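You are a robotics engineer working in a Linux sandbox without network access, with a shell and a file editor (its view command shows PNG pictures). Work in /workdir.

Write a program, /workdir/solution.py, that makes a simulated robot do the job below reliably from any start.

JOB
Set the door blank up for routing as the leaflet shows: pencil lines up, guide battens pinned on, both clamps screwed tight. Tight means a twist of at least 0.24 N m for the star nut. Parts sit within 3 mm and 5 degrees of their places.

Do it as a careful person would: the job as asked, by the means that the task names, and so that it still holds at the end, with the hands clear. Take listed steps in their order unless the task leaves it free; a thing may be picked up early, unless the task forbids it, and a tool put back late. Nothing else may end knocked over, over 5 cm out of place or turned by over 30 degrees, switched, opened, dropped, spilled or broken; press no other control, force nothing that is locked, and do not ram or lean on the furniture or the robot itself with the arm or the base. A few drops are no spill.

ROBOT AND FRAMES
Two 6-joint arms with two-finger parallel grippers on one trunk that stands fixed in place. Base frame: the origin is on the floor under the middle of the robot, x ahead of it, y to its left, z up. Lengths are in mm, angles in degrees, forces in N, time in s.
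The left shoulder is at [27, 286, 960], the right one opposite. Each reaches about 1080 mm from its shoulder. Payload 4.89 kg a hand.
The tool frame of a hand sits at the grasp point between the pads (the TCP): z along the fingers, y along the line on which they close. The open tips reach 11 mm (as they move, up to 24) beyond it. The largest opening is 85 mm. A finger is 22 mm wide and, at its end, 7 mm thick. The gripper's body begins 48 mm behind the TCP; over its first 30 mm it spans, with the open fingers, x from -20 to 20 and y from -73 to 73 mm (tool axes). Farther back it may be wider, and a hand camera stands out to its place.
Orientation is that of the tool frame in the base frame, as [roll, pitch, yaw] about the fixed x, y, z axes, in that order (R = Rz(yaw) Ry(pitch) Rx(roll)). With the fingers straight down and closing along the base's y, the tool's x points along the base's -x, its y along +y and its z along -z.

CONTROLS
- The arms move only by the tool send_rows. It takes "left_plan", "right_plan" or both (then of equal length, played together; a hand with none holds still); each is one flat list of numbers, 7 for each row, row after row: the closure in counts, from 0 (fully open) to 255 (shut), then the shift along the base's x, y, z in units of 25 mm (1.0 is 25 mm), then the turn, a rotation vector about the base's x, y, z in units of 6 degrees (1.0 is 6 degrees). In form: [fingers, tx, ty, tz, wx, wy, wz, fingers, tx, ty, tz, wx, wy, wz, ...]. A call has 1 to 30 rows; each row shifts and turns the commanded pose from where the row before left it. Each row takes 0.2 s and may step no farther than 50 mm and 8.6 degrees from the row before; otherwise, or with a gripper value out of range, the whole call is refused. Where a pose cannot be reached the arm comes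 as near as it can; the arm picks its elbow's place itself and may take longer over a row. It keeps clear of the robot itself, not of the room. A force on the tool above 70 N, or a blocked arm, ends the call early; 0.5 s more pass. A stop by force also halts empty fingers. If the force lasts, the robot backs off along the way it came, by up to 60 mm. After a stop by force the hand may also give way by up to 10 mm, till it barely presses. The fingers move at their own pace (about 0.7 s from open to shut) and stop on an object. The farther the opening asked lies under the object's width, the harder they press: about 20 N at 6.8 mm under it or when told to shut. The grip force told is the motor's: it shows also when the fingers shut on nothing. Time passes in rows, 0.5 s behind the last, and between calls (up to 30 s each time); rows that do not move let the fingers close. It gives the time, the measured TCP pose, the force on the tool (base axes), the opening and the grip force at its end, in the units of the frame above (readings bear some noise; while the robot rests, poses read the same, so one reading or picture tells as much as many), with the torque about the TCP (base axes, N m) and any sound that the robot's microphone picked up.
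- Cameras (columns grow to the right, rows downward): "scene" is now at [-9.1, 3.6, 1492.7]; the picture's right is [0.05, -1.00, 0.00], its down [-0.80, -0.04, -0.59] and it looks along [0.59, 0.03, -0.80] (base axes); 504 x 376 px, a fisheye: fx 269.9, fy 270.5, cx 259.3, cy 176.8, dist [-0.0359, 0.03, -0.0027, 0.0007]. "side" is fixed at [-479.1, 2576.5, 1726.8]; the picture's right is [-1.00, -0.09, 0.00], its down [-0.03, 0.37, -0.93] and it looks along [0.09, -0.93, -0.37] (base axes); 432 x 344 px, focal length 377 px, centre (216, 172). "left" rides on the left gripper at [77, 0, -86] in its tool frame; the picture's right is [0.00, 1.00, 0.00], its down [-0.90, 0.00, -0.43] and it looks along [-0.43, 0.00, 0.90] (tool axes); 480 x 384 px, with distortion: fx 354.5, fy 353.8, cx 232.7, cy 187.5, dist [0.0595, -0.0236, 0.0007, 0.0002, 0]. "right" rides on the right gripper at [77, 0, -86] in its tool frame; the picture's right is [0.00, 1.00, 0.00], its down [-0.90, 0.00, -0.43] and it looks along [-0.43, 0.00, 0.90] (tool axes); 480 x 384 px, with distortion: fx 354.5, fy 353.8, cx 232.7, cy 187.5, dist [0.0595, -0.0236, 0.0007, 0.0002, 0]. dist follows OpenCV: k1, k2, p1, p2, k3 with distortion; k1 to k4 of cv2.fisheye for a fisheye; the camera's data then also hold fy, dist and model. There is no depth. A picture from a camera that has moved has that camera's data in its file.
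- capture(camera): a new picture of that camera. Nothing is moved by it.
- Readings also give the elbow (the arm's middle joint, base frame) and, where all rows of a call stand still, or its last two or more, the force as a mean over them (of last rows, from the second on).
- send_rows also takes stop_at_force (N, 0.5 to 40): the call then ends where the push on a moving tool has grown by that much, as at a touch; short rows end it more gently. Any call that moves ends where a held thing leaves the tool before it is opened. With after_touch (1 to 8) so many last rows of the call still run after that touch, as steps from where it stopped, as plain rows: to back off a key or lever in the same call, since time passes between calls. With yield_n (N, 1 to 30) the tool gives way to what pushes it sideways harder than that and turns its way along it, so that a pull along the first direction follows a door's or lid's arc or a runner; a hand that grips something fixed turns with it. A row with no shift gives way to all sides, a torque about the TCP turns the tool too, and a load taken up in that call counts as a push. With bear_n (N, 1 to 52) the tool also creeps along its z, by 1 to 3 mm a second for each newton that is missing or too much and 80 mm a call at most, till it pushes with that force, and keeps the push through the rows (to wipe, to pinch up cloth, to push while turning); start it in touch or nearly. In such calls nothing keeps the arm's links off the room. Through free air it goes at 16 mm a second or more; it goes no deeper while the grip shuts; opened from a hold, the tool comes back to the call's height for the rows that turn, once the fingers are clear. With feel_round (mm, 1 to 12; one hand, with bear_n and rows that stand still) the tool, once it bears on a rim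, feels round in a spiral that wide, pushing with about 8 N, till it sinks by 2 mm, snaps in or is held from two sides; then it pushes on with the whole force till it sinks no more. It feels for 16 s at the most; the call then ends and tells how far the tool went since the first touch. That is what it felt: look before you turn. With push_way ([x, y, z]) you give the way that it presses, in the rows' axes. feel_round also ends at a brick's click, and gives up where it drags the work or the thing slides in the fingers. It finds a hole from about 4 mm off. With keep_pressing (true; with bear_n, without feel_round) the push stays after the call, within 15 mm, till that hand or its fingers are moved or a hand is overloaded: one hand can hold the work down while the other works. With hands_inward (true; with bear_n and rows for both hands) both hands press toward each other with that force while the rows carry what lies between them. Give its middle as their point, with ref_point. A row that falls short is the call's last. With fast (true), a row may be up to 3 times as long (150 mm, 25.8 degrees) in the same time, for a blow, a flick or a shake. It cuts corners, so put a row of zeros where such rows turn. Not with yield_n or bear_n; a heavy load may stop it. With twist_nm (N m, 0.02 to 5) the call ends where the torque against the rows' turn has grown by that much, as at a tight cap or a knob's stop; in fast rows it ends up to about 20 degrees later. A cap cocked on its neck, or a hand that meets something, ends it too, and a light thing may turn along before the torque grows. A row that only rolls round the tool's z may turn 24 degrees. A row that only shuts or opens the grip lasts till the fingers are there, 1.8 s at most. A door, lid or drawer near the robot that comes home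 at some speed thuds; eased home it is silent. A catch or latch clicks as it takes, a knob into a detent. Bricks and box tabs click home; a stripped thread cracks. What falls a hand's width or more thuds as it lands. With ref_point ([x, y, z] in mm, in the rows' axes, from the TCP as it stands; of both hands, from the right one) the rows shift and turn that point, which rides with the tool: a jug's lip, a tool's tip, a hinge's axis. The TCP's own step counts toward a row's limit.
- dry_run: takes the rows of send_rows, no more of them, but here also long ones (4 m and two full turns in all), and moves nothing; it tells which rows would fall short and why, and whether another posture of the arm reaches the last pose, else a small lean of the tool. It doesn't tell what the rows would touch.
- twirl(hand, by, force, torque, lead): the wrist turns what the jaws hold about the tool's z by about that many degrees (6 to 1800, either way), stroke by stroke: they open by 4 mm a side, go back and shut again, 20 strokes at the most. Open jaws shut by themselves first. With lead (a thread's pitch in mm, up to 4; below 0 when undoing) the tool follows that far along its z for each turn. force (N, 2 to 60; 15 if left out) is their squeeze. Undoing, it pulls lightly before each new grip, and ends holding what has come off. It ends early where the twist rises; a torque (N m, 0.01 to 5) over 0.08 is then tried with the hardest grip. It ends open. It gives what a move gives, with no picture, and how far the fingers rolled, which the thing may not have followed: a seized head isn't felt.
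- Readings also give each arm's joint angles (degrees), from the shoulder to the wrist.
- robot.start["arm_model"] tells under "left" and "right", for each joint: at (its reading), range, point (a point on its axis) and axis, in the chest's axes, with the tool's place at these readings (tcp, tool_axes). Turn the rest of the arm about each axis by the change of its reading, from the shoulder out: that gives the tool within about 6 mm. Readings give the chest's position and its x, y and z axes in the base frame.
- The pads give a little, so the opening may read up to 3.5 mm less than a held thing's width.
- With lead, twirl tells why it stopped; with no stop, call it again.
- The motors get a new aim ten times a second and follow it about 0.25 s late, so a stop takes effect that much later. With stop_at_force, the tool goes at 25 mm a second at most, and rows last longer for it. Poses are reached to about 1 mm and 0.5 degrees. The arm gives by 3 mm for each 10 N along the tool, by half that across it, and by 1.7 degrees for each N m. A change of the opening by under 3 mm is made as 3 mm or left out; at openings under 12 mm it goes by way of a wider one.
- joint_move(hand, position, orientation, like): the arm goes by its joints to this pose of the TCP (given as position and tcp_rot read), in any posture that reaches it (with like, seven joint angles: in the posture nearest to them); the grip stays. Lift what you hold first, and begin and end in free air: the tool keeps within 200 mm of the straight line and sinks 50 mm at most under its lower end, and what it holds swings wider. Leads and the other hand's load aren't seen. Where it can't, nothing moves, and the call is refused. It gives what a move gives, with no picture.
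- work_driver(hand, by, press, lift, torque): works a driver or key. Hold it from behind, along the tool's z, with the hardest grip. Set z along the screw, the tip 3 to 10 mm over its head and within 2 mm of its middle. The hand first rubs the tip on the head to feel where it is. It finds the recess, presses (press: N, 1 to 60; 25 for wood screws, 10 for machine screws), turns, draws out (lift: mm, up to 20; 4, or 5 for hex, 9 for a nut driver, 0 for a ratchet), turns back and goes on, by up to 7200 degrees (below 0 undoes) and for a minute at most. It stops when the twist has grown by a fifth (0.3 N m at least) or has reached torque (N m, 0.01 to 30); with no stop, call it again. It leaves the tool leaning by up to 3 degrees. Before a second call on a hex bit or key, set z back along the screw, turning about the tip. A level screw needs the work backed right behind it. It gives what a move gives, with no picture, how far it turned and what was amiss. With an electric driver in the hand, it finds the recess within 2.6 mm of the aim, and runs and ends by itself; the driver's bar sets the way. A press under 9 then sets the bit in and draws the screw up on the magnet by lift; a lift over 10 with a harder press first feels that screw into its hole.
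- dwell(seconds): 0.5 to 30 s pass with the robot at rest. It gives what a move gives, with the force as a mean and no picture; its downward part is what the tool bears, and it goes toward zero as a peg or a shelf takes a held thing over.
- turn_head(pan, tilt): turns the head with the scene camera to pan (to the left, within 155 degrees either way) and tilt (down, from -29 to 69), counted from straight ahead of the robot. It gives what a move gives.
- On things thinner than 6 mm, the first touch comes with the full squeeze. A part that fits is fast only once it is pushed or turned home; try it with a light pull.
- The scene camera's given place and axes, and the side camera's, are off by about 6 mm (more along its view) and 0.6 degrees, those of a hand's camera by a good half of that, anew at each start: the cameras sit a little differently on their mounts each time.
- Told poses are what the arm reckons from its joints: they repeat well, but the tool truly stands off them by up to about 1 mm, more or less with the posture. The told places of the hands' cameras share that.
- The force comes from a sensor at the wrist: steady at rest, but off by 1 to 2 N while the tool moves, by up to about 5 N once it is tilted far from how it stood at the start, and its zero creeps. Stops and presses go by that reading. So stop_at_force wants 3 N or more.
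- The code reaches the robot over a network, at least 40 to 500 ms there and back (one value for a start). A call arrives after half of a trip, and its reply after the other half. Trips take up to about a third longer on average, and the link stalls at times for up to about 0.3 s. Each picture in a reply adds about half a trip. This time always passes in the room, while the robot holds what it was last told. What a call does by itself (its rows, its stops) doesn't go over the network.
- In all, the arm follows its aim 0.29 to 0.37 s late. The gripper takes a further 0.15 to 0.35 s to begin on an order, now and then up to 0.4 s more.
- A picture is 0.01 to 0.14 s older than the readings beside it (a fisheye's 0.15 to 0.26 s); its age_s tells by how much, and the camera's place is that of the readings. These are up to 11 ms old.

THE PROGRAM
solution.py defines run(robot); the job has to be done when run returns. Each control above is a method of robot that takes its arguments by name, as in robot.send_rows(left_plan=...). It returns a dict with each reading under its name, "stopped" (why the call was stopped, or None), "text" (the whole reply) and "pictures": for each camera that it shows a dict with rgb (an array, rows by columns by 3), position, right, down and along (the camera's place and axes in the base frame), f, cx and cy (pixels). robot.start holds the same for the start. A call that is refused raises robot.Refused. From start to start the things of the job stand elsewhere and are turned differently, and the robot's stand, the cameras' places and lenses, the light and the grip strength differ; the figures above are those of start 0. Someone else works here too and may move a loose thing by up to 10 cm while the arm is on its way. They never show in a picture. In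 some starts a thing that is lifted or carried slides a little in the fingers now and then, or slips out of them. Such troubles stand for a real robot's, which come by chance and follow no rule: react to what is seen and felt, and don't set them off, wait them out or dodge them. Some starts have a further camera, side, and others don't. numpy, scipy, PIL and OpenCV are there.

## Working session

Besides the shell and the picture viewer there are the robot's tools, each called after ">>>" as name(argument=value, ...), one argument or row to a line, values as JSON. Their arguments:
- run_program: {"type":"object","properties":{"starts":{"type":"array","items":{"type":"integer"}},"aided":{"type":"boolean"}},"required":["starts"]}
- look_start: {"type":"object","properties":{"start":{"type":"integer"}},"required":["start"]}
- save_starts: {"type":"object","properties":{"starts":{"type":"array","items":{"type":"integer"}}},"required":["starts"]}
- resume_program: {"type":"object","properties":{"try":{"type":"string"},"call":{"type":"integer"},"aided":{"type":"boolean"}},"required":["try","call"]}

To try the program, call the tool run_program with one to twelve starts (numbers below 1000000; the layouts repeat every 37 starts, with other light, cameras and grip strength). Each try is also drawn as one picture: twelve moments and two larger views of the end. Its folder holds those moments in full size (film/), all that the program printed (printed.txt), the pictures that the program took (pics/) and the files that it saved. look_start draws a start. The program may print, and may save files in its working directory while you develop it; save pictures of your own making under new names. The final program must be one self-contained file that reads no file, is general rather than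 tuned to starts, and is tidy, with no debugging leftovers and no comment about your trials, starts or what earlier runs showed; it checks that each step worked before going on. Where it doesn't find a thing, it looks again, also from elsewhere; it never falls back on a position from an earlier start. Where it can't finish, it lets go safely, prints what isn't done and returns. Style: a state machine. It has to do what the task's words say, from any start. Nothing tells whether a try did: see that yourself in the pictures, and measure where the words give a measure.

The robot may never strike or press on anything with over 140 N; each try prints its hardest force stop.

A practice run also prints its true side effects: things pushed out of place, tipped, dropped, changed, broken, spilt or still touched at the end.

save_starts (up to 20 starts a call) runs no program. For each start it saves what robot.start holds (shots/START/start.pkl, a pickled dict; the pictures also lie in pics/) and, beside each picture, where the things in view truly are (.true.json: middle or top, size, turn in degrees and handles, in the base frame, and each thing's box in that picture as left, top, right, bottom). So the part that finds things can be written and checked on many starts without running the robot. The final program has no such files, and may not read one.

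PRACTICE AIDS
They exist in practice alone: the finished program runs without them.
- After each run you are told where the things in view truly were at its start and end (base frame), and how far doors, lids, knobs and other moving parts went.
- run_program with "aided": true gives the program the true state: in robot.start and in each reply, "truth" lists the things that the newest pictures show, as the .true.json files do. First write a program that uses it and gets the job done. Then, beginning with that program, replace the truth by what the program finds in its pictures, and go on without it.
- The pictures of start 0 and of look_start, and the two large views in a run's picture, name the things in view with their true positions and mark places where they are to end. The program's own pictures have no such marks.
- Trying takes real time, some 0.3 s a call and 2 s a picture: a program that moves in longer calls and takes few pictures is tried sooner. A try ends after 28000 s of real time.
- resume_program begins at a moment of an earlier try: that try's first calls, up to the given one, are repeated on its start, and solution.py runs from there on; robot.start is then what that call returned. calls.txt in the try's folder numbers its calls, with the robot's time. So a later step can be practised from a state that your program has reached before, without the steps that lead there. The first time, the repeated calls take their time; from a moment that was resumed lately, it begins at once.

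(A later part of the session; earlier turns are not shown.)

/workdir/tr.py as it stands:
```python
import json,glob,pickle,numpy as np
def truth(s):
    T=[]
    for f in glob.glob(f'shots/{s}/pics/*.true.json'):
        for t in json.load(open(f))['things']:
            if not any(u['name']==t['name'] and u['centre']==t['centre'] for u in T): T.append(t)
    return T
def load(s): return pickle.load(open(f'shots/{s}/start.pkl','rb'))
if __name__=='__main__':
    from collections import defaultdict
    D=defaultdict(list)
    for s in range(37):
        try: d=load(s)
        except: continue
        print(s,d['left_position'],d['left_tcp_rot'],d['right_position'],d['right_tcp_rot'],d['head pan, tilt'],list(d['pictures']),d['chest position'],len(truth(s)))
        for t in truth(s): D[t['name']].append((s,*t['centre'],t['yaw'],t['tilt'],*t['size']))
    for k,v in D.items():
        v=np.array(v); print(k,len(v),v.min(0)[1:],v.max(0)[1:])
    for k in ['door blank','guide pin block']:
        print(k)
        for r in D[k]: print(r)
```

```bash
cd /workdir; cat src/g_plan.py; cat src/x_exp.py
```

```text
# ---------------------------------------------------------------- choosing grips

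HOVER = 42.0
ROOM_COST = {8: 0.0, 4: 0.3, 2: 1.5, 1: 4.0, 0: np.inf}

# The way into a seat, as (shift toward the jig's middle, height) of the part; the last is where it is let go.
WAYS_IN = {STRIP: ((2.5, 48), (2.5, 14), (0, 13), (0, 0)),
           DOOR: ((0, 29), (0, 0)),
           LONG: ((2.5, 17), (2.5, 2), (-0.4, 1), (-0.4, 0)),
           SHORT: ((-2.0, 14), (-2.0, 6), (0, 5.5), (0, 0)),
           PIN: ((0, 31), (0, 11)),
           BAR: ((0, 34), (0, 0)),
           NUT: ((0, 22), (0, 12))}


class Grip:
    """A way to hold a thing, given by the point between the fingertips as the thing lies; some suit its seat too."""

    def __init__(self, kind, x, y, low, angles, width, cost, seats, slack=((18, 0), (11, 0.3), (6, 1.5))):
        yaw, tilt, skew = angles
        self.slack = ((8, 0.3),) if skew else slack
        rise = 11 * abs(np.sin(np.radians(tilt))) + (width / 2 + 11.5) * abs(np.sin(np.radians(skew)))
        tool = hand_pose((x, y, low + rise), yaw, tilt, skew)
        self.pose = kind.lying.inv() * tool.moved(-tip_reach(width) * tool.R[:, 2])
        self.width, self.seats = width, seats
        self.cost = cost + abs(skew) * 0.4


@lru_cache(maxsize=None)
def grips(kind):
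    """All grips for a kind, the best first."""
    length, width, _ = kind.size
    tilts = [(tilt, (tilt / 18) ** 2) for tilt in (0, 8, 15, 22, 30, 38, 45, -8, -15, -22, -30, -40)]
    if kind is DOOR:
        found = [Grip(kind, 0, 0, 2.0, (90, tilt, skew), 28, cost, True, ((14.5, 0),))
                 for tilt, cost in tilts if abs(tilt) < 25 for skew in (0,)]
    elif kind is NUT:
        found = [Grip(kind, 0, 0, max(2.0, 7 - abs(tilt) / 5), (0, tilt, 0), 32.5, cost, tilt == 0) for tilt, cost in tilts]
    elif kind is PIN:
        found = [Grip(kind, 8 + 11 * np.cos(np.radians(tilt)) * -1, 0, 1.2, (0, tilt, 0), 14, abs(tilt + 45) / 10, True)
                 for tilt in (-45, -38, -52)]
        found += [Grip(kind, x, 0, 1.5, (yaw, tilt, 0), 14, cost + abs(x - 7) / 5, False)
                  for x in (7, 12, 2, 16, -2) for yaw in (0, 180) for tilt, cost in tilts if abs(tilt) < 25]
        found += [Grip(kind, -6, y, 1.5, (yaw, tilt, 0), 40, cost + 2.5 + abs(y) / 4, False)
                  for y in (0, 4, -4, 7, -7) for yaw in (90, -90) for tilt, cost in tilts if abs(tilt) < 25]
    else:
        least = {STRIP: 0, LONG: 38, SHORT: 5, BAR: 0}[kind]
        offsets = np.arange(least % 12 - (length / 2 + 2) // 12 * 12, length / 2 + 3, 12)
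        found = [Grip(kind, -offset, 0, 1.8, (0, tilt, skew), width, cost + (abs(offset) / (length / 4)) ** 2,
                      skew == 0 and -25 < tilt < 35 and least - 1 < offset < least + 38 and offset < length / 2 - 12)
                 for offset in offsets if abs(offset) < length / 2 + 3 for tilt, cost in tilts for skew in (0, 7, -7, 13, -13)]
    return sorted(found, key=lambda grip: grip.cost)


def variants(kind, pose, standing=False):
    """The poses that look the same."""
    turns = (0, 20, -20, 40, -40, 60, -60) if standing and kind is PIN else range(0, 360, kind.period)
    return [pose * flat(0, 0, 0, yaw) for yaw in turns]


def hold_cost(relief, hand, tool, grip, hover=HOVER):
    """How tight the tool pose is for the open hand (infinite if it won't do), and the best opening for it."""
    if not (relief.reaches(hand, tool) and relief.reaches(hand, tool.raised(hover))):
        return np.inf, None
    strain = max(0.0, 12 - posture(hand, tool)[0]) / 12 + (abs(posture(hand, tool)[1]) / 200) ** 2
    return min((strain + cost + ROOM_COST[relief.room(tool, grip.width + slack)], grip.width + slack)
               for slack, cost in grip.slack)


class Move:
    """One thing taken by one hand to its seat or, with no seat, to a free place on the table."""

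    def __init__(self, cost, hand, thing, source, grip, opening, target=None, seat=None, release=None):
        self.cost, self.hand, self.thing, self.grip, self.opening = cost, hand, thing, grip, opening
        self.twist = thing.pose.inv() * source
        self.target, self.seat, self.release = target, seat, release

    @property
    def tool(self):
        return self.thing.pose * self.twist * self.grip.pose


def seating_move(relief, thing, seat, bound=np.inf):
    """The best way to take the thing straight to its seat; the target is given in the jig's frame."""
    kind, best = thing.kind, None
    top, low = WAYS_IN[kind][0][1], WAYS_IN[kind][-1][1]
    for grip, hand in itertools.product((g for g in grips(kind) if g.seats), HANDS):
        if grip.cost >= bound:
            break
        ends = [(*hold_cost(relief, hand, (relief.bench.jig * target).raised(low) * grip.pose, grip, top - low + 10), target)
                for target in variants(kind, seat, standing=True)]
        end_cost, release, target = min(ends, key=lambda end: end[0])
        for source in variants(kind, thing.pose) if np.isfinite(end_cost) else ():
            cost, opening = hold_cost(relief, hand, source * grip.pose, grip)
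            if grip.cost + end_cost + cost < bound:
                bound = grip.cost + end_cost + cost
                best = Move(bound, hand, thing, source, grip, opening, target, seat, release)
    return best


def free_places(relief, kind):
    """Poses on the open table before the jig with room round the thing, those near the middle first."""
    bench = relief.bench
    skin = box_skin(*zip(kind.skin.min(0) - 12, kind.skin.max(0) + 12), 12.0)
    middle = (bench.front + bench.jig.p[0] - JIG.size[0] / 2) / 2
    spots = itertools.product((0, 20, -20), range(-360, 361, 40), range(0, 360 if kind is PIN else 180, 45))
    for dx, dy, yaw in sorted(spots, key=lambda s: abs(s[0]) * 3 + abs(s[1]) + 30 * (s[2] % 90 > 0)):
        pose = flat(middle + dx, bench.jig.p[1] + dy, bench.table, yaw) * kind.lying
        footprint = pose(skin) * [1, 1, 0] + UP * (bench.table + 1)
        if footprint[:, 0].min() > bench.front + 10 and relief.gap(footprint, 8) > 0:
            yield pose


def staging_move(relief, thing, seat):
    """A way to lay the thing down where it can be taken to its seat from."""
    kind, picks, bound = thing.kind, [], np.inf
    for grip in grips(kind):
        if grip.cost > bound + 1:
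            break
        for hand, source in itertools.product(HANDS, variants(kind, thing.pose)):
            cost, opening = hold_cost(relief, hand, source * grip.pose, grip)
            if np.isfinite(cost):
                picks.append(Move(grip.cost + cost, hand, thing, source, grip, opening))
                bound = min(bound, grip.cost + cost)
    best, tried = None, 0
    for place in free_places(relief, kind) if picks else ():
        options = [(pick.cost + hold_cost(relief, pick.hand, target * pick.grip.pose, pick.grip)[0], i, target)
                   for i, pick in enumerate(sorted(picks, key=lambda p: p.cost)[:4]) for target in variants(kind, place)]
        cost, i, target = min(options, key=lambda option: option[0])
        onward = np.isfinite(cost) and seating_move(relief, Thing(kind, place), seat)
        if onward and (best is None or cost + onward.cost < best[0] - 0.1):
            best = cost + onward.cost, sorted(picks, key=lambda p: p.cost)[i], target
        tried += bool(onward)
        if tried >= 5:
            break
    if best is None:
        return None
    cost, move, move.target = best
    move.cost, move.release = cost + 2, move.opening
    return move


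def best_move(bench, things, seat):
    """The best move toward filling the seat with one of these things."""
    reliefs = [(Relief(bench, [thing]), thing) for thing in things]
    moves = [move for move in (seating_move(*pair, seat) for pair in reliefs) if move]
    if min((move.cost for move in moves), default=np.inf) > 6:
        moves += [move for move in (staging_move(*pair, seat) for pair in reliefs) if move]
    return min(moves, key=lambda move: move.cost, default=None)


import pickle,time,traceback
SHOTS=[]; CALLS=[0]; LOG=[]
np.set_printoptions(precision=2,suppress=True,linewidth=170)
def _dev_look(self,tag=''):
    r=self.robot.capture(camera=self.hand); p=dict(r['pictures'][self.hand]); v=View(p,self)
    p.update(tag=tag or STATE[0],cam=self.hand,tcp=(self.pose.p,self.pose.R),opening=self.opening,truth=r.get('truth'),mount=(self.mount.p,self.mount.R),job=snapshot(JOB[0])); del p['rgb']
    SHOTS.append(p); v.index=len(SHOTS)-1; v.truth=r.get('truth'); note('#%d'%v.index)
    return v
Arm.look=_dev_look
STATE=['']; JOB=[None]; SNAPS={}
KINDS={k.name:k for k in ORDER+(BLOCK,REST)}
pk=lambda p: None if p is None else (p.p,p.R)
def snapshot(j):
    b=j.bench
    return dict(table=b.table,wall=b.wall,front=b.front,jig=pk(b.jig),jigs={h:pk(p) for h,p in j.jigs.items()},mounts={h:pk(a.mount) for h,a in j.arms.items()},held=pk(j.held),
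      things=[(t.kind.name,pk(t.pose),None if t.seat is None else t.kind.seats.index(t.seat)) for t in b.things],kind=j.move and j.move.thing.kind.name)
def restore(j,d,maps):
    b=j.bench; b.table,b.wall,b.front,b.jig=d['table'],d['wall'],d['front'],Pose(*d['jig']); j.jigs={h:Pose(*p) for h,p in d['jigs'].items()}
    for h,a in j.arms.items(): a.mount=Pose(*d['mounts'][h])
    b.things=[]
    for n,p,s in d['things']:
        t=Thing(KINDS[n],Pose(*p)); t.seat=None if s is None else t.kind.seats[s]; b.things.append(t)
    b.clutter,b.backdrop=maps[0].astype(np.float32),maps[1]
def note(*a):
    if len(a)==1 and hasattr(Job,str(a[0])):
        STATE[0]=a[0]
        if a[0]=='choose': SNAPS[CALLS[0]]=snapshot(JOB[0])
        LOG.append('\n[%s@%d]'%(a[0],CALLS[0]) if a[0]=='choose' else '[%s]'%a[0]); return
    LOG.append(' '.join('%.2f'%x if isinstance(x,float) else str(x) for x in a)+';')
def off(a,b): return '%s%s'%((a.p-b.p).round(1),to_rotvec(a.R@b.R.T).round(2))
class Counted:
    def __init__(s,r): s._r=r
    def __getattr__(s,n):
        f=getattr(s._r,n)
        if n in('start','Refused'): return f
        def g(**k): CALLS[0]+=1; return f(**k)
        return g
_init=Job.__init__
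def _dev_init(self,robot): _init(self,robot); JOB[0]=self
Job.__init__=_dev_init
_run=run
def run(robot):
    t0=time.time()
    try: _run(Counted(robot))
    except Exception: print(traceback.format_exc()[-900:])
    finally:
        b=JOB[0].bench; import zlib
        pickle.dump(SHOTS,open('shots.pkl','wb')); open('snaps.pkl','wb').write(zlib.compress(pickle.dumps((SNAPS,(b.clutter.astype(np.int16),b.backdrop)))))
        import re
        text=re.sub(r'\[ +','[',re.sub(r' +',' ',' '.join(LOG))); open('log.txt','w').write(text)
        print('seated',sum(t.seat is not None for t in b.things),'calls',CALLS[0],'real %.0f'%(time.time()-t0),[l[8:] for l in LOG if l.startswith('SETBACK')][:8])
```

```bash
cd /workdir; cat src/h_job.py; cat dev.py show.py t15.py
```

```text
# ---------------------------------------------------------------- the job

USUAL_TABLE_HEIGHT = 740.0
PARKED = {"left": hand_pose((480, 420, 1120)), "right": hand_pose((500, -300, 1120))}
SURVEY = {"right": ((700, -440), (930, -440), (930, -150), (700, -150)),
          "left": ((700, 440), (930, 440), (930, 150), (700, 150))}
IN_HAND = (3.0, 0.4, 2.0, 0.6, 3.0, 0.7)
RETRY_OFFSETS = ((0, 0), (0, 0), (0.6, 0), (0, 0.6), (-0.6, 0), (0, -0.6))


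class Stuck(Exception):
    """The job cannot go on."""


class Job:
    """A state machine: each state is a method that returns the next one."""

    def __init__(self, robot):
        self.robot = robot
        self.arms = {hand: Arm(robot, hand) for hand in HANDS}
        self.arm = None
        fore = posture("right", self.arms["right"].pose)[2][:, 1].min()
        self.bench = Bench(USUAL_TABLE_HEIGHT, fore - LINK_RADIUS - 1)
        self.jigs = {}
        self.move = self.held = None
        self.setbacks = 0

    def run(self):
        state = self.find_wall
        while state:
            note(state.__name__)
            state = state()

    # -------- moving and looking

    def use(self, hand):
        """Makes this the working arm, after parking the other."""
        for other in self.arms.values():
            if other.hand != hand and norm(other.pose.p - PARKED[other.hand].p) > 20:
                self.arm = other
                self.travel(PARKED[other.hand])
        self.arm = self.arms[hand]
        if hand in self.jigs:
            self.bench.jig = self.jigs[hand]

    def travel(self, goal, opening=None):
        """Takes the working hand, with what it holds, to the goal by a free way; tells whether there was one."""
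        arm, carrying = self.arm, self.held is not None
        relief = Relief(self.bench, [self.move.thing] if carrying else ())
        load = [self.held(self.move.thing.kind.skin)] if carrying else ()
        way = relief.route(arm.hand, arm.pose, goal, max(arm.opening, opening or 0), load)
        if way is None:
            note("no way", arm.pose, goal)
            return False
        arm.asked = opening or arm.asked
        if not arm.go(*way, step=32.0 if carrying else 48.0):
            raise Stuck("the %s arm was stopped on its way: %s" % (arm.hand, arm.reply["stopped"]))
        return True

    def withdraw(self):
        """Raises the empty hand until it could open wide."""
        arm, relief = self.arm, Relief(self.bench)
        way = [arm.pose]
        while len(way) < 8 and (len(way) < 3 or relief.gap(way[-1](np.vstack(hand_skin(85))), 8) < 12):
            way.append(way[-1].raised(20))
        arm.go(way[2], drawn_in(arm.hand, way[-1]))

    def look_at(self, target, distance, **choice):
        """A view of the target by the working hand, or None where it finds no place to look from."""
        for tool in itertools.islice(vantages(self.arm.hand, Relief(self.bench), np.array(target, float), distance, **choice), 6):
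            if self.travel(tool, 85.0):
                return self.arm.look()
        return None

    def scan(self, hand):
        self.use(hand)
        views = [self.look_at((x, y, self.bench.table), 400.0) for x, y in SURVEY[hand]]
        return [view for view in views if view]

    def setback(self, what):
        note("SETBACK", what)
        self.setbacks += 1
        if self.setbacks > 25:
            raise Stuck(what)

    # -------- getting to know the bench

    def find_wall(self):
        """The table's right edge tells how far the right arm may go."""
        self.use("right")
        view = self.look_at((780, -520, self.bench.table), 480.0)
        edge = view and table_edge([view], self.bench.table, 1)
        if edge:
            self.bench.wall = min(self.bench.wall, edge - 10)
        return self.survey

    def survey(self):
        bench = self.bench
        views = self.scan("right") + self.scan("left")
        jig = find_jig(views, bench.table)
        if jig is None:
            raise Stuck("the jig was not found")
        bench.jig = jig
        for hand, side in (("left", 1), ("right", -1)):
            self.use(hand)
            middle = jig((-20, side * 50, 15))
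            close = [self.look_at(middle, 300.0, yaw=side * yaw, yaws=(0, 10, -10)) for yaw in (70, 0, -75)]
            own = [v for v in views + close if v and v.hand == hand]
            self.arm.mount, self.jigs[hand], support = calibrate(own, jig)
            note(hand, self.arm.mount.p - MOUNT.p, self.jigs[hand], support)
            if support < 0.7:
                raise Stuck("the jig's edges don't match in the %s hand's pictures" % hand)
        bench.jig = self.jigs["right"]
        bench.table = np.mean([jig.p[2] for jig in self.jigs.values()]) - BOARD
        bench.wall, bench.front = table_edge(views, bench.table, 1) - 15, table_edge(views, bench.table, 0)
        self.take_stock(views)
        return self.choose

    def take_stock(self, views):
        find_things(views, self.bench, FLAT_KINDS)
        map_clutter(views, self.bench)
        find_things(views, self.bench, (PIN,))
        map_clutter(views, self.bench)
        note(self.bench.table, self.bench.wall, self.bench.front, len(self.bench.things))

    def search(self):
        """Looks over the whole table again for a thing that is missing."""
        self.setback("a %s is missing" % self.next_seat()[0].name)
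        views = self.scan("right") + self.scan("left")
        refresh(views, self.bench)
        self.take_stock(views)
        return self.choose

    # -------- one part after the other

    def next_seat(self):
        filled = [thing.seat for thing in self.bench.things]
        return next(((kind, seat) for kind in ORDER for seat in kind.seats if seat not in filled), (None, None))

    def choose(self):
        kind, seat = self.next_seat()
        if kind is None:
            return self.finish
        if not self.bench.loose(kind):
            return self.search
        self.move = best_move(self.bench, self.bench.loose(kind), seat)
        if self.move is None:
            raise Stuck("no grip was found for the " + kind.name)
        note(self.move.hand, self.move.thing, stance(self.move.tool), "cost %.1f" % self.move.cost, self.move.seat)
        return self.approach

    def approach(self):
        """Looks at the thing from above, and once more from just over the grip, as it may have been moved."""
        move, bench = self.move, self.bench
        thing, seat = move.thing, self.next_seat()[1]
        self.use(move.hand)
        distance = 170.0 + 0.55 * thing.kind.size[0]
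        wide = self.look_at(thing.pose.p, distance, yaw=stance(move.tool)[0] * 0.6)
        if wide and thing in refresh([wide], bench, thing):
            self.setback("the %s was not where it had been seen" % thing.kind.name)
            return self.choose
        move = self.move = best_move(bench, [thing], seat)
        if move is None or move.hand != self.arm.hand:
            self.setback("the grip had to be chosen anew")
            return self.choose
        if not self.travel(move.tool.raised(HOVER), move.opening):
            raise Stuck("no way to the " + thing.kind.name)
        before = move.tool
        if not refit(thing, [self.arm.look()], bench) or norm(move.tool.p - before.p) > 3:
            self.setback("the %s has moved" % thing.kind.name)
            self.withdraw()
            return self.choose
        note(thing, move.tool.p - before.p, stance(move.tool), move.opening)
        return self.grasp

    def holding(self):
        return abs(self.arm.opening - self.move.grip.width) < 3.5

    def grasp(self):
        move, arm = self.move, self.arm
        arm.go(move.tool.raised(24))
        if arm.go(move.tool, step=8.0, stop_at_force=5.0) or arm.pose.p[2] < move.tool.p[2] + 1.0:
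            self.held = arm.pose.inv() * move.tool * move.grip.pose.inv()
            note("at", off(arm.pose, move.tool))
            arm.grip(max(0.0, move.grip.width - 10))
            note("width", arm.opening, arm.force)
            if self.holding():
                self.held = Pose(self.held.p * [1, 0, 1] + [0, move.grip.pose.inv().p[1], 0], move.grip.pose.inv().R)
                arm.go(arm.pose.raised(HOVER - 12), step=12.0)
                if move.thing.kind is DOOR and not self.bench.loose(REST):
                    self.bench.things.append(Thing(REST, move.thing.pose.at_height(self.bench.table)))
                return self.carry
        self.setback("the grip on the %s missed" % move.thing.kind.name)
        return self.let_go

    def let_go(self):
        self.held = None
        self.arm.grip(self.move.opening)
        self.withdraw()
        return self.choose

    def lost(self):
        self.setback("the %s slipped out" % self.move.thing.kind.name)
        self.bench.things.remove(self.move.thing)
        return self.let_go

    def feel_load(self, view):
        """Measures how the thing sits between the pads; tells whether it was recognised."""
        pivot = view.tool * Pose((0, 0, 16))
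        pose, support = fit_pose(self.move.thing.kind.shape, view.tool * self.held, [view], IN_HAND, reach=12.0, pivot=pivot)
        note("in hand", off(pose, view.tool * self.held), "%.2f" % support)
        if support > 0.5:
            self.held = view.tool.inv() * pose
        return support > 0.5

    def over_seat(self, inward, height, offset=(0, 0)):
        """The tool's pose that has the held part at a point of its way into the seat."""
        move = self.move
        toward = -np.sign(move.seat.p) * ((0, 1, 0) if move.thing.kind is SHORT else (1, 0, 0))
        return self.bench.jig * move.target.moved(inward * toward + (*offset, height)) * self.held.inv()

    def carry(self):
        move = self.move
        if not self.holding():
            return self.lost
        if move.seat is None:
            return self.lay_down
        self.feel_load(self.arm.look())
        inward, height = WAYS_IN[move.thing.kind][0]
        if not self.travel(self.over_seat(inward, height + 4)):
            raise Stuck("no way to the seat of the " + move.thing.kind.name)
        return self.seat if self.holding() else self.lost

    def lay_down(self):
        move, arm = self.move, self.arm
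        goal = move.target * move.grip.pose
        if not self.travel(goal.raised(20)):
            raise Stuck("no way to lay the %s down" % move.thing.kind.name)
        if not self.holding():
            return self.lost
        arm.go(goal.raised(0.3), step=6.0, stop_at_force=4.0)
        move.thing.pose = lying_pin(move.target) if move.thing.kind is PIN else move.target
        return self.let_go

    def seat(self):
        move, arm, bench = self.move, self.arm, self.bench
        kind, way = move.thing.kind, WAYS_IN[move.thing.kind]
        for offset in RETRY_OFFSETS:
            view = arm.look()
            self.feel_load(view)
            others = bench.models([move.thing])[1:] + [(kind.shape, view.tool * self.held)]
            jig, support = fit_pose(JIG.shape, self.jigs[arm.hand], [view], (0.4, 0.4, 0.3, 0, 0, 0.1), others, 4.0)
            note("jig", off(jig, self.jigs[arm.hand]), "%.2f" % support)
            bench.jig = jig if support > 0.6 else self.jigs[arm.hand]
            for inward, height in ((way[0][0], way[0][1] - 3),) + way[1:]:
                goal = self.over_seat(inward, height, offset)
                went = arm.go(goal, step=6.0, stop_at_force=4.0)
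                note("   ", height, went, off(arm.pose, goal), arm.force, arm.reply[arm.hand + "_torque"])
                if not went:
                    break
            if not self.holding():
                return self.lost
            view = arm.look()
            self.feel_load(view)
            miss = (bench.jig * move.target.raised(way[-1][1])).local(view.tool(self.held(kind.skin))) - kind.skin
            note("miss", miss.min(0), miss.max(0))
            if miss[:, 2].max() < 2.0 or kind is NUT:
                return self.release
            self.setback("the %s caught on its way in" % kind.name)
            arm.go(self.over_seat(0, way[0][1] + 2, offset), step=12.0)
        raise Stuck("the %s would not go into its seat" % kind.name)

    def release(self):
        move, arm = self.move, self.arm
        move.thing.pose, move.thing.seat = self.bench.jig * move.target, move.seat
        self.held = None
        if move.thing.kind is NUT:
            return self.screw
        arm.grip(move.release)
        if move.thing.kind is PIN:
            return self.push_home
        self.withdraw()
        return self.check

    def push_home(self):
        move, arm = self.move, self.arm
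        arm.go(arm.pose.raised(22), step=10.0)
        arm.look()
        arm.grip(0.0)
        turned = Pose((0, 0, 0), arm.pose.R)
        corner = turned((11, 0, tip_reach(0)))
        top = move.thing.pose((0, 0, 14))
        arm.go(turned.moved(top - corner + 14 * UP))
        went = arm.go(turned.moved(top - corner - 4 * UP), step=2.0, stop_at_force=10.0)
        note("pushed", went, arm.pose((11, 0, tip_reach(0))) - top, arm.force)
        self.withdraw()
        return self.check

    def screw(self):
        arm = self.arm
        for _ in range(4):
            arm.reply = self.robot.twirl(hand=arm.hand, by=1800, force=15, torque=0.35, lead=1.25)
            note(arm.reply["text"])
            if "twist" in arm.reply["text"]:
                break
        arm.asked = arm.opening
        self.withdraw()
        return self.check

    def check(self):
        thing, bench = self.move.thing, self.bench
        view = self.look_at(thing.pose.p, 190.0 + 0.5 * thing.kind.size[0], yaw=stance(self.arm.pose)[0] * 0.5)
        jig, _ = fit_pose(JIG.shape, self.jigs[self.arm.hand], [view], (0.6, 0.6, 0.4, 0, 0, 0.1), bench.models()[1:], 4.0)
        pose, support = fit_pose(thing.kind.shape, jig * self.move.target, [view], (2, 2, 2, 1, 1, 1), bench.models([thing]))
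        note("CHECK", thing.kind.name, off(pose, jig * self.move.target), "%.2f" % support)
        return self.choose

    def finish(self):
        self.use("left")
        self.use("right")
        return None


def run(robot):
    job = Job(robot)
    try:
        job.run()
    except Stuck as why:
        print("Not done:", why)
import pickle,glob
for _f in sorted(glob.glob('src/[a-g]_*.py')): exec(compile(open(_f).read(),_f,'exec'))
np.set_printoptions(precision=2,suppress=True,linewidth=170)
class FakeArm:
    def __init__(s,p,mount=None): s.pose=Pose(*p['tcp']); s.opening=p.get('opening',85.2); s.mount=mount or MOUNT; s.hand=p['cam']
def mkview(p,mount=None):
    v=View(p,FakeArm(p,mount or (Pose(*p['mount']) if 'mount' in p else None))); v.truth=p.get('truth'); return v
def overlay(v,items,f=3,others=(),mask=False):
    im=cv2.resize(v.rgb.astype(np.uint8)[:,:,::-1],None,fx=f,fy=f,interpolation=cv2.INTER_CUBIC)
    if mask:
        cs,_=cv2.findContours(cv2.resize(v.hidden.astype(np.uint8),None,fx=f,fy=f,interpolation=0),0,2); cv2.drawContours(im,cs,-1,(255,0,255),1)
    for sh,pose in items:
        t=Trace(v,sh,pose,others)
        for u in t.pixels: cv2.circle(im,tuple(((u+.5)*f-.5).round().astype(int)),1,(0,255,0),-1)
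    return im[::-1,::-1].copy()
def grid(ims,name,cols):
    H=max(o.shape[0] for o in ims);W=max(o.shape[1] for o in ims)
    ims=[cv2.copyMakeBorder(o,0,H-o.shape[0],0,W-o.shape[1],0) for o in ims]
    while len(ims)%cols: ims.append(ims[0]*0)
    cv2.imwrite(name,np.vstack([np.hstack(ims[i:i+cols]) for i in range(0,len(ims),cols)]))
def shots(run):
    import os
    S=pickle.load(open(run+'/shots.pkl','rb'))
    if 'rgb' in S[0]: return S
    F=[f for f in sorted(glob.glob(run+'/pics/*.png'),key=lambda f:int(os.path.basename(f).split('_')[0])) if int(os.path.basename(f).split('_')[0])>0 and ('left' in f or 'right' in f)]
    for s,f in zip(S,F): s['rgb']=cv2.imread(f)[:,:,::-1].copy()
    return S
NAMES={'door blank':DOOR,'backing strip':STRIP,'long guide batten':LONG,'short guide batten':SHORT,'guide pin':PIN,'clamp bar':BAR,'star nut':NUT,'guide pin block':BLOCK}
def centre(t): return t.pose((0,0,-6)) if t.kind is PIN else t.pose((0,0,t.kind.size[2]/2))
def alltruth(V):
    T=[]
    for v in V:
        for t in (v.truth or []):
            if t['name'] in NAMES and not any(u['name']==t['name'] and norm(np.array(u['centre'])-t['centre'])<4 for u in T): T.append(t)
    return T
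def compare(things,T):
    out=[];used=set()
    for t in T:
        c=[(norm(centre(u)-t['centre']),i) for i,u in enumerate(things) if u.kind is NAMES[t['name']]]
        d,i=min(c,default=(99,-1))
        if d>8: out.append('MISS %s %s'%(t['name'],t['centre']))
        else:
            used.add(i)
            if d>1.6: out.append('off %s %s'%(t['name'],(centre(things[i])-t['centre']).round(1)))
    return out+['EXTRA %s'%u for i,u in enumerate(things) if i not in used]
def mapimg(b):
    h=Relief(b).layers[1]; im=cv2.applyColorMap(np.clip(np.sqrt(h)*15,0,255).astype(np.uint8),cv2.COLORMAP_TURBO); im[:,int(b.wall-MAP_CORNER[1])]=255; im[int(b.front-MAP_CORNER[0])]=255
    return cv2.resize(im[200:950,100:1650][::-1,::-1],None,fx=.5,fy=.5,interpolation=cv2.INTER_AREA)
import sys
exec(open('dev.py').read())
def sheet(ims,name,cols=3,f=1.0):
    out=[]
    for i,im in ims:
        im=cv2.resize(im[::-1,::-1,::-1],None,fx=f,fy=f,interpolation=cv2.INTER_AREA if f<1 else cv2.INTER_CUBIC); cv2.putText(im,str(i),(5,20),0,0.6,(0,255,255),2); out.append(im)
    grid(out,name,cols)
if __name__=='__main__':
    S=shots(sys.argv[1]); idx=[i for i in eval(sys.argv[2]) if i<len(S)]
    sheet([('%d %s'%(i,S[i]['tag']),S[i]['rgb']) for i in idx],'v/a.png',int(sys.argv[3]),float(sys.argv[4]))
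exec(open('dev.py').read())
from tr import truth
import sys,time
JY=pickle.load(open('jigs.pkl','rb'))
def bench(s):
    jx,jy=JY[s]; b=Bench(740,jy-620); b.front=596; b.jig=flat(jx,jy,755)
    for t in truth(s):
        k=NAMES.get(t['name'])
        if k is None: continue
        c=np.array(t['centre'])
        if k is PIN: p=flat(c[0],c[1],c[2]-7,t['yaw']-90)*Pose((6,0,0))*PIN.lying
        else: p=flat(c[0],c[1],c[2]-k.size[2]/2,t['yaw']+(90 if k is SHORT else 0))
        if not any(u.kind is k and norm(u.pose.p-p.p)<5 for u in b.things): b.things.append(Thing(k,p))
    return b
if __name__=='__main__':
  for s in eval(sys.argv[1]):
    b=bench(s); log=[]; t0=time.time()
    for k in ORDER:
        for seat in k.seats:
            for n in range(3):
                if not b.loose(k): break
                m=best_move(b,b.loose(k),seat)
                if m is None: log.append('\033[31mFAIL %s %s\033[0m'%(k.name,[t.pose.p.round()[:2] for t in b.loose(k)])); b.things.remove(b.loose(k)[0]); break
                st=stance(m.tool).round(); 
                if m.seat is None or m.cost>4: log.append('%s%s:%s c%.1f t%d s%d o%d'%('~' if m.seat is None else '',k.name.split()[-1 if k not in(LONG,SHORT,DOOR) else 0],m.hand[0],m.cost,st[1],st[2],m.opening))
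                if m.seat is None: m.thing.pose=m.target; continue
                if k is DOOR: b.things.append(Thing(REST,m.thing.pose.at_height(740)))
                m.thing.pose=b.jig*m.target; m.thing.seat=seat; break
    print(s,'%.0fs'%(time.time()-t0),' | '.join(log),flush=True)
```

```bash
cd /workdir; ls runs runs/007_start0 runs/007_start0/film | head -70; cat runs/007_start0/log.txt | cut -c1-2600
```

```text
runs:
003_start0
004_start0
005_start0
006_start0
006_start13
007_start0

runs/007_start0:
calls.txt
film
film.png
log.txt
pics
printed.txt
shots.pkl
snaps.pkl
solution.py

runs/007_start0/film:
00_0s.png
01_25s.png
02_47s.png
03_89s.png
04_113s.png
05_133s.png
06_169s.png
07_202s.png
08_250s.png
09_314s.png
10_371s.png
11_447s.png
[find_wall] #0; [survey] #1; #2; #3; #4; #5; #6; #7; #8; #9; #10; #11; left [-2.15 -2.23 2.34] (840.1, -39.6, 755.7; yaw 0.02, lean 0.00) 0.92; #12; #13; #14; right [1.8 2.09 -3.03] (840.1, -40.3, 755.1; yaw -0.04, lean 0.00) 0.93; 740.40 -659.00 596.00 16; 
[choose@33] right backing strip at (675.2, -248.9, 740.0; yaw 92.68, lean 0.00) [92.68 -0. 0. ] cost 0.5 (57.0, 0.0, 0.0; yaw 90.00, lean 0.00); [approach] #15; #16; backing strip at (675.3, -249.1, 739.6; yaw 92.65, lean 0.00) [0.18 0.03 -0.16] [92.65 -0. 0. ] 74.00; [grasp] at [-0.2 -0.6 -0.2][0. -0. -0.25]; width 55.90 [1.1 -1. 0.7]; [carry] #17; in hand [-0. -0. -0.2][-0. 0.16 0.25] 1.00; [seat] #18; in hand [-0. 0. 0.1][0.15 -0.14 0.05] 0.99; jig [0. 0. 0.][0. 0. 0.] 0.00; 45 True [0.1 0.3 0.5][0.16 0.12 -0.26] [0.2 -0.6 -1.4] [0.07, 0.05, 0.02]; 14 True [-0. -0. -0.3][0.06 0.12 0.24] [0.1 -0.7 -0.7] [0.08, 0.02, 0.02]; 13 True [0.2 -0.2 0.6][-0.25 -0.18 -0.06] [-0.5 -0.7 -1.5] [0.08, -0.08, 0.01]; 0 False [-0.2 1. 8.7][-0.15 -0.08 0.04] [-1.2 -1. 1.1] [0.13, 0.01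, 0.01]; #19; in hand [0. 0. -0.2][0.08 -0.01 -0.04] 1.00; miss [0.92 0.16 8.25] [0.94 0.21 8.61]; SETBACK the backing strip caught on its way in; #20; in hand [-0. 0. 0.3][0.19 -0.07 0.04] 0.98; jig [0. 0. 0.][0. 0. 0.] 0.00; 45 True [-0.1 -0.3 -0. ][0.03 0.24 0.04] [0.5 0.2 -1.2] [-0.05, 0.07, 0.02]; 14 True [-0.1 -0.4 -0.1][0.03 0.24 0.04] [1.1 0. 0. ] [-0.01, 0.15, 0.03]; 13 True [0. 0.3 -0.2][0.02 -0.16 0.04] [0.1 -0.7 -0.6] [0.08, 0.02, 0.01]; 0 False [-0.2 0.1 8.9][0.12 -0.26 0.14] [-1. -0.3 0.5] [-0.11, 0.12, -0.07]; #21; in hand [0. -0. -0.3][-0.15 0.02 -0.06] 1.00; miss [0.09 -0.04 8.39] [0.15 0.21 8.89]; SETBACK the backing strip caught on its way in; #22; in hand [-0. -0. 0.2][0.04 -0.09 0.03] 0.99; jig [0. 0. 0.][0. 0. 0.] 0.00; 45 True [0. -0.4 0.1][-0.18 0.17 0. ] [0.2 -0.6 -0.7] [0.08, 0.01, 0.0]; 14 True [-0.3 0.5 0. ][0.32 -0.34 0.01] [0. -0.2 -1.2] [0.01, 0.02, 0.01]; 13 True [0. -0.2 -0.1][-0.18 0.17 0. ] [0.5 -0.4 -1. ] [0.03, 0.08, 0.01]; 0 False [-0.4 0. 8.3][-0.18 0.27 0.3 ] [-1.3 -0.9 -1.2] [0.01, 0.12, 0.18]; #23; in hand [0. -0.1 -0.5][-1.28 0.03 -0.08] 1.00; miss [-0.36 -0.69 4.56] [0.42 0.43 11.06]; SETBACK the backing strip caught on its way in; #24; in hand [0. -0. 0.1][0.01 -0.06 -0.02] 0.98; jig [0. 0. 0.][0. 0. 0.] 0.00; 45 True [0.4 -0.4 0.3][0.26 0.04 -0. ] [0.6 0. -0.9] [-0.01, 0.12, 0.03]; 14 True [0.1 -0.1 0.3][-0.24 0.04 -0. ] [0.4 -0.2 -0.8] [0.01, 0.07, 0.04]; 13 True [-0.4 0.2 -0.4][-0.24 0.04 -0. ] [0. -0.4 -1.3] [0.04, 0.01, 0.01]; 0 True [-0.2 0.1 0.7][0.16 0.14 -0. ] [-2.3 -1.1 0.8] [0.03, 0.27, 0.02]; #25; in hand [-0.1 -0. -0.1][-0.05 0.08 0. ] 1.00; miss [0.67 0.21 0.36] [0.72 0.37 0.94]; [release] [check] #26; CHECK backing strip [-0.3 0.7 -0.8][-0.1 -0.06 -0.02] 1.00; 
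[choose@74] right backing strip at (693.9, 86.3, 740.2; yaw 96.40, lean 0.00) [96.4 -0. 0. ] cost 4.4 None; [approach] #27; #28; backing strip at (694.1, 85.8, 739.4; yaw 96.28, lean 0.00) [0.21 -0. -0.02] [96.28 -0. 0. ] 74.00; [grasp] at [-0.1 -0.7 0.1][0.3 0.03 -0.38]; width 55.90 [1.5 -0.4 1. ]; [carry] [lay_down] [let_go] 
[choose@86] left backing strip at (666.1, -80.3, 740.4; yaw 90.00, lean 0.00) [-90. -0. 0.] cost 0.2 (-57.0, 0.0, 0.0; yaw 90.00, lean 0.00); [approach] #29; #30; backing strip at (666.5, -79.4, 740.2; yaw 90.41, lean 0.00) [-0.3 0.07 -0.18] [-89.59 -0. 0. ] 74.00; [grasp] at [-0.1 -0.3 -0.4][-0.1 -0. -0.01]; width 55.90 [0.6 -0.4 -0.7]; [carry] #31; in hand [0. -0.3 -0.3][-0.3 0.07 0.07] 1.00; [seat] #32; in hand [-0.6 0.2 0.8][0.35 1.27 0.05] 0.95; jig [0. 0. -0.][0. 0. -0.03] 1.00; 45 True [0.8 -0.6 0.1][0.05 0.24 0.03] [0.3 -0.3 -1.7] [0.05, 0.06, -0.02]; 14 True [-0.2 0.2 -0.2][0.05 -0.16 0.03] [0.1 -0.4 -1.5] [0.05, 0.02, 0.0]; 13 True [-0.5 0.3 -0.1][0.05 -0.16 0.03] [0.5 0.1 -2.1] [-0.02, 0.07, 0.0]; 0 True [0.4 0.3 0.5][0.25 0.34 -0.07] [0.3 0. -0.5] [0.14, 0.06, -0.01]; #33; in hand [0.4 -0.2 -1. ][-0.19 -0.66 -0.08] 0.97; miss [-0.19 0.39 -0.72] [-0.07 0.92 -0.17]; [release] [check] #34; CHECK backing strip [0.3 0.1 -0.9][-0.03 0.37 -0.06] 1.00; 
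[choose@107] left door blank at (858.3, 323.2, 762.7; yaw 175.08, lean 0.00) [85.08 -0. 0. ] cost 0.2 (0.0, 0.0, 18.0; yaw 90.00, lean 0.00); [approach] #35; #36; door blank at (858.3, 323.2, 762.3; yaw 175.14, lean 0.00) [-0.41 0.13 -0.25] [85.14 -0. 0. ] 42.50; [grasp] at [0.1 0.1 0.6][-0.09 0.11 -0.04]; width 26.90 [-1. 0.6 0.5]; [carry] #37; in hand [-0. -0. 0.3][-0.15 -0.19 0.04] 1.00; [seat] #38; in hand [-0.1 0. 0. ][-0.06 0.09 -0.09] 0.97; jig [0. 0. 0.][0. 0. 0.] 0.00; 26 True [0. -0.1 0. ][-0.16 0.23 -0.18] [-0.3 0.3 -3.2] [-0.03, -0.03, 0.01]; 0 True [0.3 -0.3 0.7][0.24 -0.17 -0.08] [0. 0.1 -2.7] [-0.05, 0.02, 0.01]; #39; in hand [0. -0. -0.][0.02 -0.03 0.05] 1.00; miss [0.12 0.31 -0.22] [0.35 0.6 1.6 ]; [release] [check] #40; CHECK door blank [0.5 -0.2 -0. ][-0.06 -0.02 -0.1 ] 1.00; 
[choose@126] right long batten at (845.4, -335.9, 739.9; yaw 173.79, lean 0.00) [-6.21 8. 0. ] cost 0.8 (73.0, 0.0, 30.0; yaw 90.00, lean 0.00); [approach] #41; #42; long batten at (845.3, -335.8, 739.8; yaw 173.81, lean 0.00) [-0.08 0.07 0.01] [-6.19 8. 0. ] 42.00; [grasp] at [0.7 -0. 0.4][-0.3 0.03 -0.05]; width 24.00 [0.5 -0.6 -0.4]; [carry] #43; in hand [0.2 0.2 0.1][0.17 -0.07 0.17] 0.94; [seat] #44; in hand [0.2 -0.4 -2.4][-2.25 -0.01 -0.1 ] 0.91; jig [0.2 -0. 0.1][0. 0. -0.05] 0.97; 14 True [-0.1 0.1 -0.3][-0.4 -0.03 -0.36] [0.6 0.1 -0.1] [-0.05, 0.09, 0.05]; 2 True [-0.2 -0.3 0.4][-0. -0.03 0.14] [0.4 -0.4 -0.6] [0.04, 0.05, 0.04]; 1 True [0.3 0.1 -0.6][0.1 0.07 0.06] [-0.1 -0.7 -0.6] [0.08, 0.08, -0.01]; 0 True [0.3 0.1 0.6][0.1 0.07 0.06] [-0.5 -0.6 -0.5] [0.05, 0.11, 0.04]; #45; in hand [-0.1 0.4 0.2][0.42 0.38 0.01] 0.95; miss [0.31 -0.81 -0.27] [0.49 -0.34 1.9 ]; [release] [check] #46; CHECK long batten [0.7 0.2 -1.3][0.52 0.16 0.05] 0.96; 
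[choose@147] right long batten at (909.6, -269.5, 739.7; yaw 175.05, lean 0.00) [-4.95 -0. 0. ] cost 3.5 None; [approach] #47; #48; long batten at (909.6, -269.8, 739.4; yaw 175.01, lean 0.00) [-0.11 -0.68 -0.18] [-4.99 -0. 0. ] 42.00; [grasp] at [-0. -0.4 0. ][-0.09 0.11 0.39]; width 24.00 [0.9 -0.2 0.9]; [carry] [lay_down] [let_go] 
[choose@160] left long batten at (666.1, -80.3, 740.4; yaw 90.00, lean 0.00) [-90. -0. 0.] cost 0.6 (-73.0, 0.0, 30.0; yaw 90.00, lean 0.00); [approach] #49; #50; long batten at (666.2, -79.6, 740.0; yaw 89.93, lean 0.00) [0.1 0.31 -0.29] [-90.07 -0. 0. ] 42.00; [grasp] at [0.5 -0.1 0.2][0. 0.1 -0.13]; width 24.00 [-0.2 -0.1 0.1]; [carry] [lost] SETBACK the long batten slipped out; [let_go] 
[choose@171] [search] SETBACK a long batten is missing; #51; #52; #53; #54; #55; #56; #57; #58; 740.40 -659.00 596.00 16; 
[choose@189] left long batten at (666.3, -80.1, 739.8; yaw 90.23, lean 0.00) [-89.77 -0. 0. ] cost 0.6 (-73.0, 0.0, 30.0; yaw 90.00, lean 0.00); [approach] #59; #60; long batten at (666.3, -79.6, 739.8; yaw 90.22, lean 0.00) [0.12 -0. -0.21] [-89.78 -0. 0. ] 42.00; [grasp] at [0.3 -0.2 0.3][-0.2 -0.2 -0.02]; width 24.00 [-1.1 0. 0.4]; [carry] #61; in hand [-0.1 0.1 0.4][-0.24 -0.01 -0.05] 0.92; [seat] #62; in hand [0.2 0.2 -1.5][1.21 0.02 0.08] 0.90; jig [0.1 -0.1 -0.1][0. 0. -0.] 1.00; 14 True [-0. 0.3 -0.3][0.17 0.11 0.21] [0.6 -0.4 -1.7] [0.06, 0.06, -0.02]; 2 True [-0. -0.5 0.3][-0.23 0.11 -0.19] [-0.1 1.2 -0.4] [-0.18, -0.04, -0.01]; 1 True [0.3 -0.4 -0.1][0.27 0.11 -0.19] [0.2 0.1 -0.7] [0.04, 0.03, -0.03]; 0 True [-0.3 0. 0.4][0.17 -0.09 0.11] [0.8 0. 0.3] [0.06, 0.07, -0.04]; #63; in hand [-0.1 -0.1 1.5][-1.48 -0.42 -0.18] 0.92; miss [-0.43 -0.96 -1.01] [-0. -0.53 4.46]; SETBACK the long batten caught on its way in; #64; in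 hand [0.1 -0.1 -0.7][0.67 0.25 0.09] 0.87; jig [-0. -0.2 -0. ][0. 0. -0.06] 1.00; 14 True [-0.5 0.3 -0.6][0.36 -0.16 0.08] [0. 0. -1.3] [0.0, 0.0, -0.01]; 2 True [0.6 0.6 -0. ][-0.14 -0.16 0.08] [0.3 -0.1 -1.4] [0.02, 0.03, -0.01]; 1 True [-0. -0.4 0.4][-0.14 0.34 0.08] [1.4 -0.1 -0.5] [0.06, 0.04, -0.04]; 0 True [-0.5 -0.3 -0.1][-0.14 -0.26 0.08] [0. 0.1 -1.2] [-0.01, -0.01, 0.0]; #65; in hand [-0. 0. 0.9][-0.83 -0.35 -0.05] 0.89; miss [0.06 -1.01 -1.27] [0.35 -0.8 2.94]; SETBACK the long batten caught on its way in; #66; in hand [0.1 0.1 -0.9][0.88 0.3 0.09] 0.89; jig [0.3 -0.2 -0. ][0. 0. -0.07] 1.00; 14 True [-0.2 0.1 -0.8][0.2 0.29 -0.27] [0.2 -0.1 -0.6] [0.05, 0.02, 0.0]; 2 True [-0.3 0.4 0.8][-0.2 -0.31 -0.27] [0. 0. -1.1] [-0.01, 0.0, -0.01]; 1 True [-0.2 -0.1 -0.2][0.2 0.09 0.13] [0.4 0.5 -0.7] [-0.04, 0.05, 0.0]; 0 True [0.5 -0.1 -0.2][0.1 0.09 0.13] [0.4 0.3 -0.7] [-0.03, 0.03, -0.01]; #67; in hand [-0.1 0.1 0.6][-0.58 -0.06 -0.05] 0.86; miss [-0.22 0.56 -0.66] [-0.05 0.9 1.2 ]; [release] [check] #68; CHECK long batten [0.9 0. -0.4][-0.44 0.39 0.03] 0.98; 
[choose@223] right short batten at (936.3, -402.2, 739.7; yaw -0.04, lean 0.00) [-0.04 -0. 0. ] cost 0.5 (0.0, 108.0, 30.0; yaw 0.00, lean 0.00); [approach] #69; #70; short batten at (936.2, -402.1, 739.4; yaw 0.01, lean 0.00) [-0.13 -0.1 -0.13] [0.01 -0. 0. ] 42.00; [grasp] at [0.7 0.3 -0.5][0. 0. 0.29]; width 24.00 [1.2 -0.4 0.4]; [carry] #71; in hand [-0. -0.2 -0.5][0. 0.15 -0.35] 0.98; [seat] #72; in hand [-0.3 -0.1 -0. ][-0.02 0.47 0.01] 0.98; jig [-0.5 0.1 -0.1][0. 0. -0.11] 0.98; 11 True [0.2 -0.2 0.4][-0.12 0.21 0.11] [1. -1. 0.7] [0.14, 0.16, 0.01]; 6 True [0. 0.5 1.6][-0.02 -0.19 -0.39] [0. -1.2 3.4] [0.2, 0.09, 0.02]; 5.50 True [-0.3 0.4 0.9][0.18 0.01 0.01] [0.6 1.2 4.4] [0.13, 0.19, -0.03]; 0 False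 [-0.1 0.1 4.9][-0.02 -0.19 0.01] [0.1 -0.3 1.4] [0.07, 0.06, 0.0]; #73; in hand [0.2 0.2 -0.9][0.05 2.82 0.15] 1.00; miss [0.16 0.01 0.27] [1.13 0.55 7.96]; SETBACK the short batten caught on its way in; #74; in hand [-0.7 -0.1 -0.8][-0.05 1.25 -0.04] 0.98; jig [-0.5 -0.3 -0.1][0. 0. -0.1] 0.94; 11 True [-0.1 -0.4 -0.2][-0.3 -0.11 0.19] [0.5 -0.5 0.8] [0.07, 0.1, 0.01]; 6 True [-0.1 -0.1 1.4][0.2 -0.01 -0.37] [0.1 -0.8 2.8] [0.09, 0.09, 0.03]; 5.50 True [-0.1 0.7 0.8][0.3 0.19 0.14] [-0.6 0.9 4.7] [0.13, 0.09, -0.03]; 0 False [-0.1 0.3 4.8][-0. -0.01 0.01] [-0.6 -0.6 0.5] [0.09, -0.18, 0.04]; #75; in hand [-2.9 0.2 0.5][-0. 2.83 0.28] 0.64; miss [-3.19 0.13 0.98] [-2.05 1.04 9.55]; SETBACK the short batten caught on its way in; #76; in hand [0.4 0.1 0.3][0.04 -0.57 0.03] 0.64; jig [-0.2 0.1 -0.4][0. 0. -0.07] 0.93; 11 True [-0.4 0.1 0.6][-0.26 -0.35 -0.24] [-0.2 -2.5 1.5] [0.16, -0.07, -0.08]; 6 True [-0.2 -0.5 0.1][0.14 -0.15 0.01] [-0.3 -2.4 3.1] [0.01, -0.13, -0.13]; 5.50 True [0.4 1. -0.4][0.24 0.15 0.22] [1. -1.2 0.2] [0.07, 0.16, -0.01]; 0 False [0.4 0.5 3.5][-0.26 -0.15 0.26] [1.2 -1.4 0.9] [0.11, 0.13, 0.03]; #77; in hand [2.7 -0.3 -0. ][0.15 -2.54 -0.27] 1.00; miss [2.93 0.12 -0.53] [3.88 0.24 7.58]; SETBACK the short batten caught on its way in; #78; in hand [-0.3 -0. -0.1][0. 0.36 0.02] 1.00; jig [-0.4 -0.2 -0.1][0. 0. -0.09] 0.93; 11 True [0.2 -0.3 -0.2][-0.23 -0.03 0.02] [0.2 -1.1 0.5] [0.14, 0.07, -0.01]; 6 True [-0.2 0.4 -0.2][-0.23 -0.03 0.02] [0.9 -1.4 -0.1] [0.19, 0.16, 0.03]; 5.50 True [0.2 0.1 -0. ][0.27 0.07 0.06] [1.3 -0.7 -0.3] [0.1, 0.22, 0.01]; 0 True [-0.1 0.1 -0.1][0.27 0.07 0.06] [1. -0.7 1. ] [0.08, 0.2, 0.02]; #79; in hand [0.2 -0. 0.1][-0. -0.23 -0.03] 0.98; miss [0.04 0.69 -0.33] [0.1 0.76 0.34]; [release] [check] #80; CHECK short batten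 [0.1 0.5 -0.6][-0.09 0.04 0. ] 1.00; 
[choose@265] right short batten at (862.5, -536.6, 740.3; yaw 107.02, lean 0.00) [-72.98 8. -0. ] cost 0.8 (0.0, -108.0, 30.0; yaw 0.00, lean 0.00); [approach] #81; no way (895.5, -500.5, 895.3; yaw -134.00, lean 160.10) (853.2, -505.7, 809.3; yaw 107.03, lean 172.00);
```

View /workdir/start0/pics/000_scene.png

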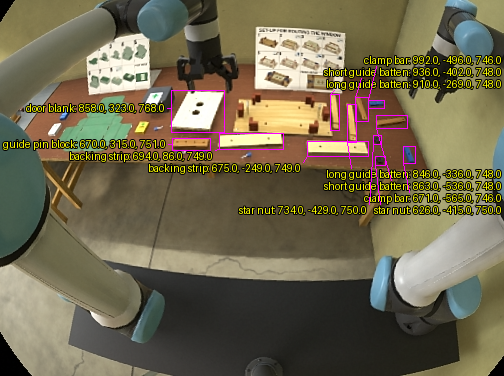

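```bash
cd /workdir; python3 show.py runs/007_start0 "[18,19,26,68,72,73]" 3 1.25
```

```text
(no output)
```

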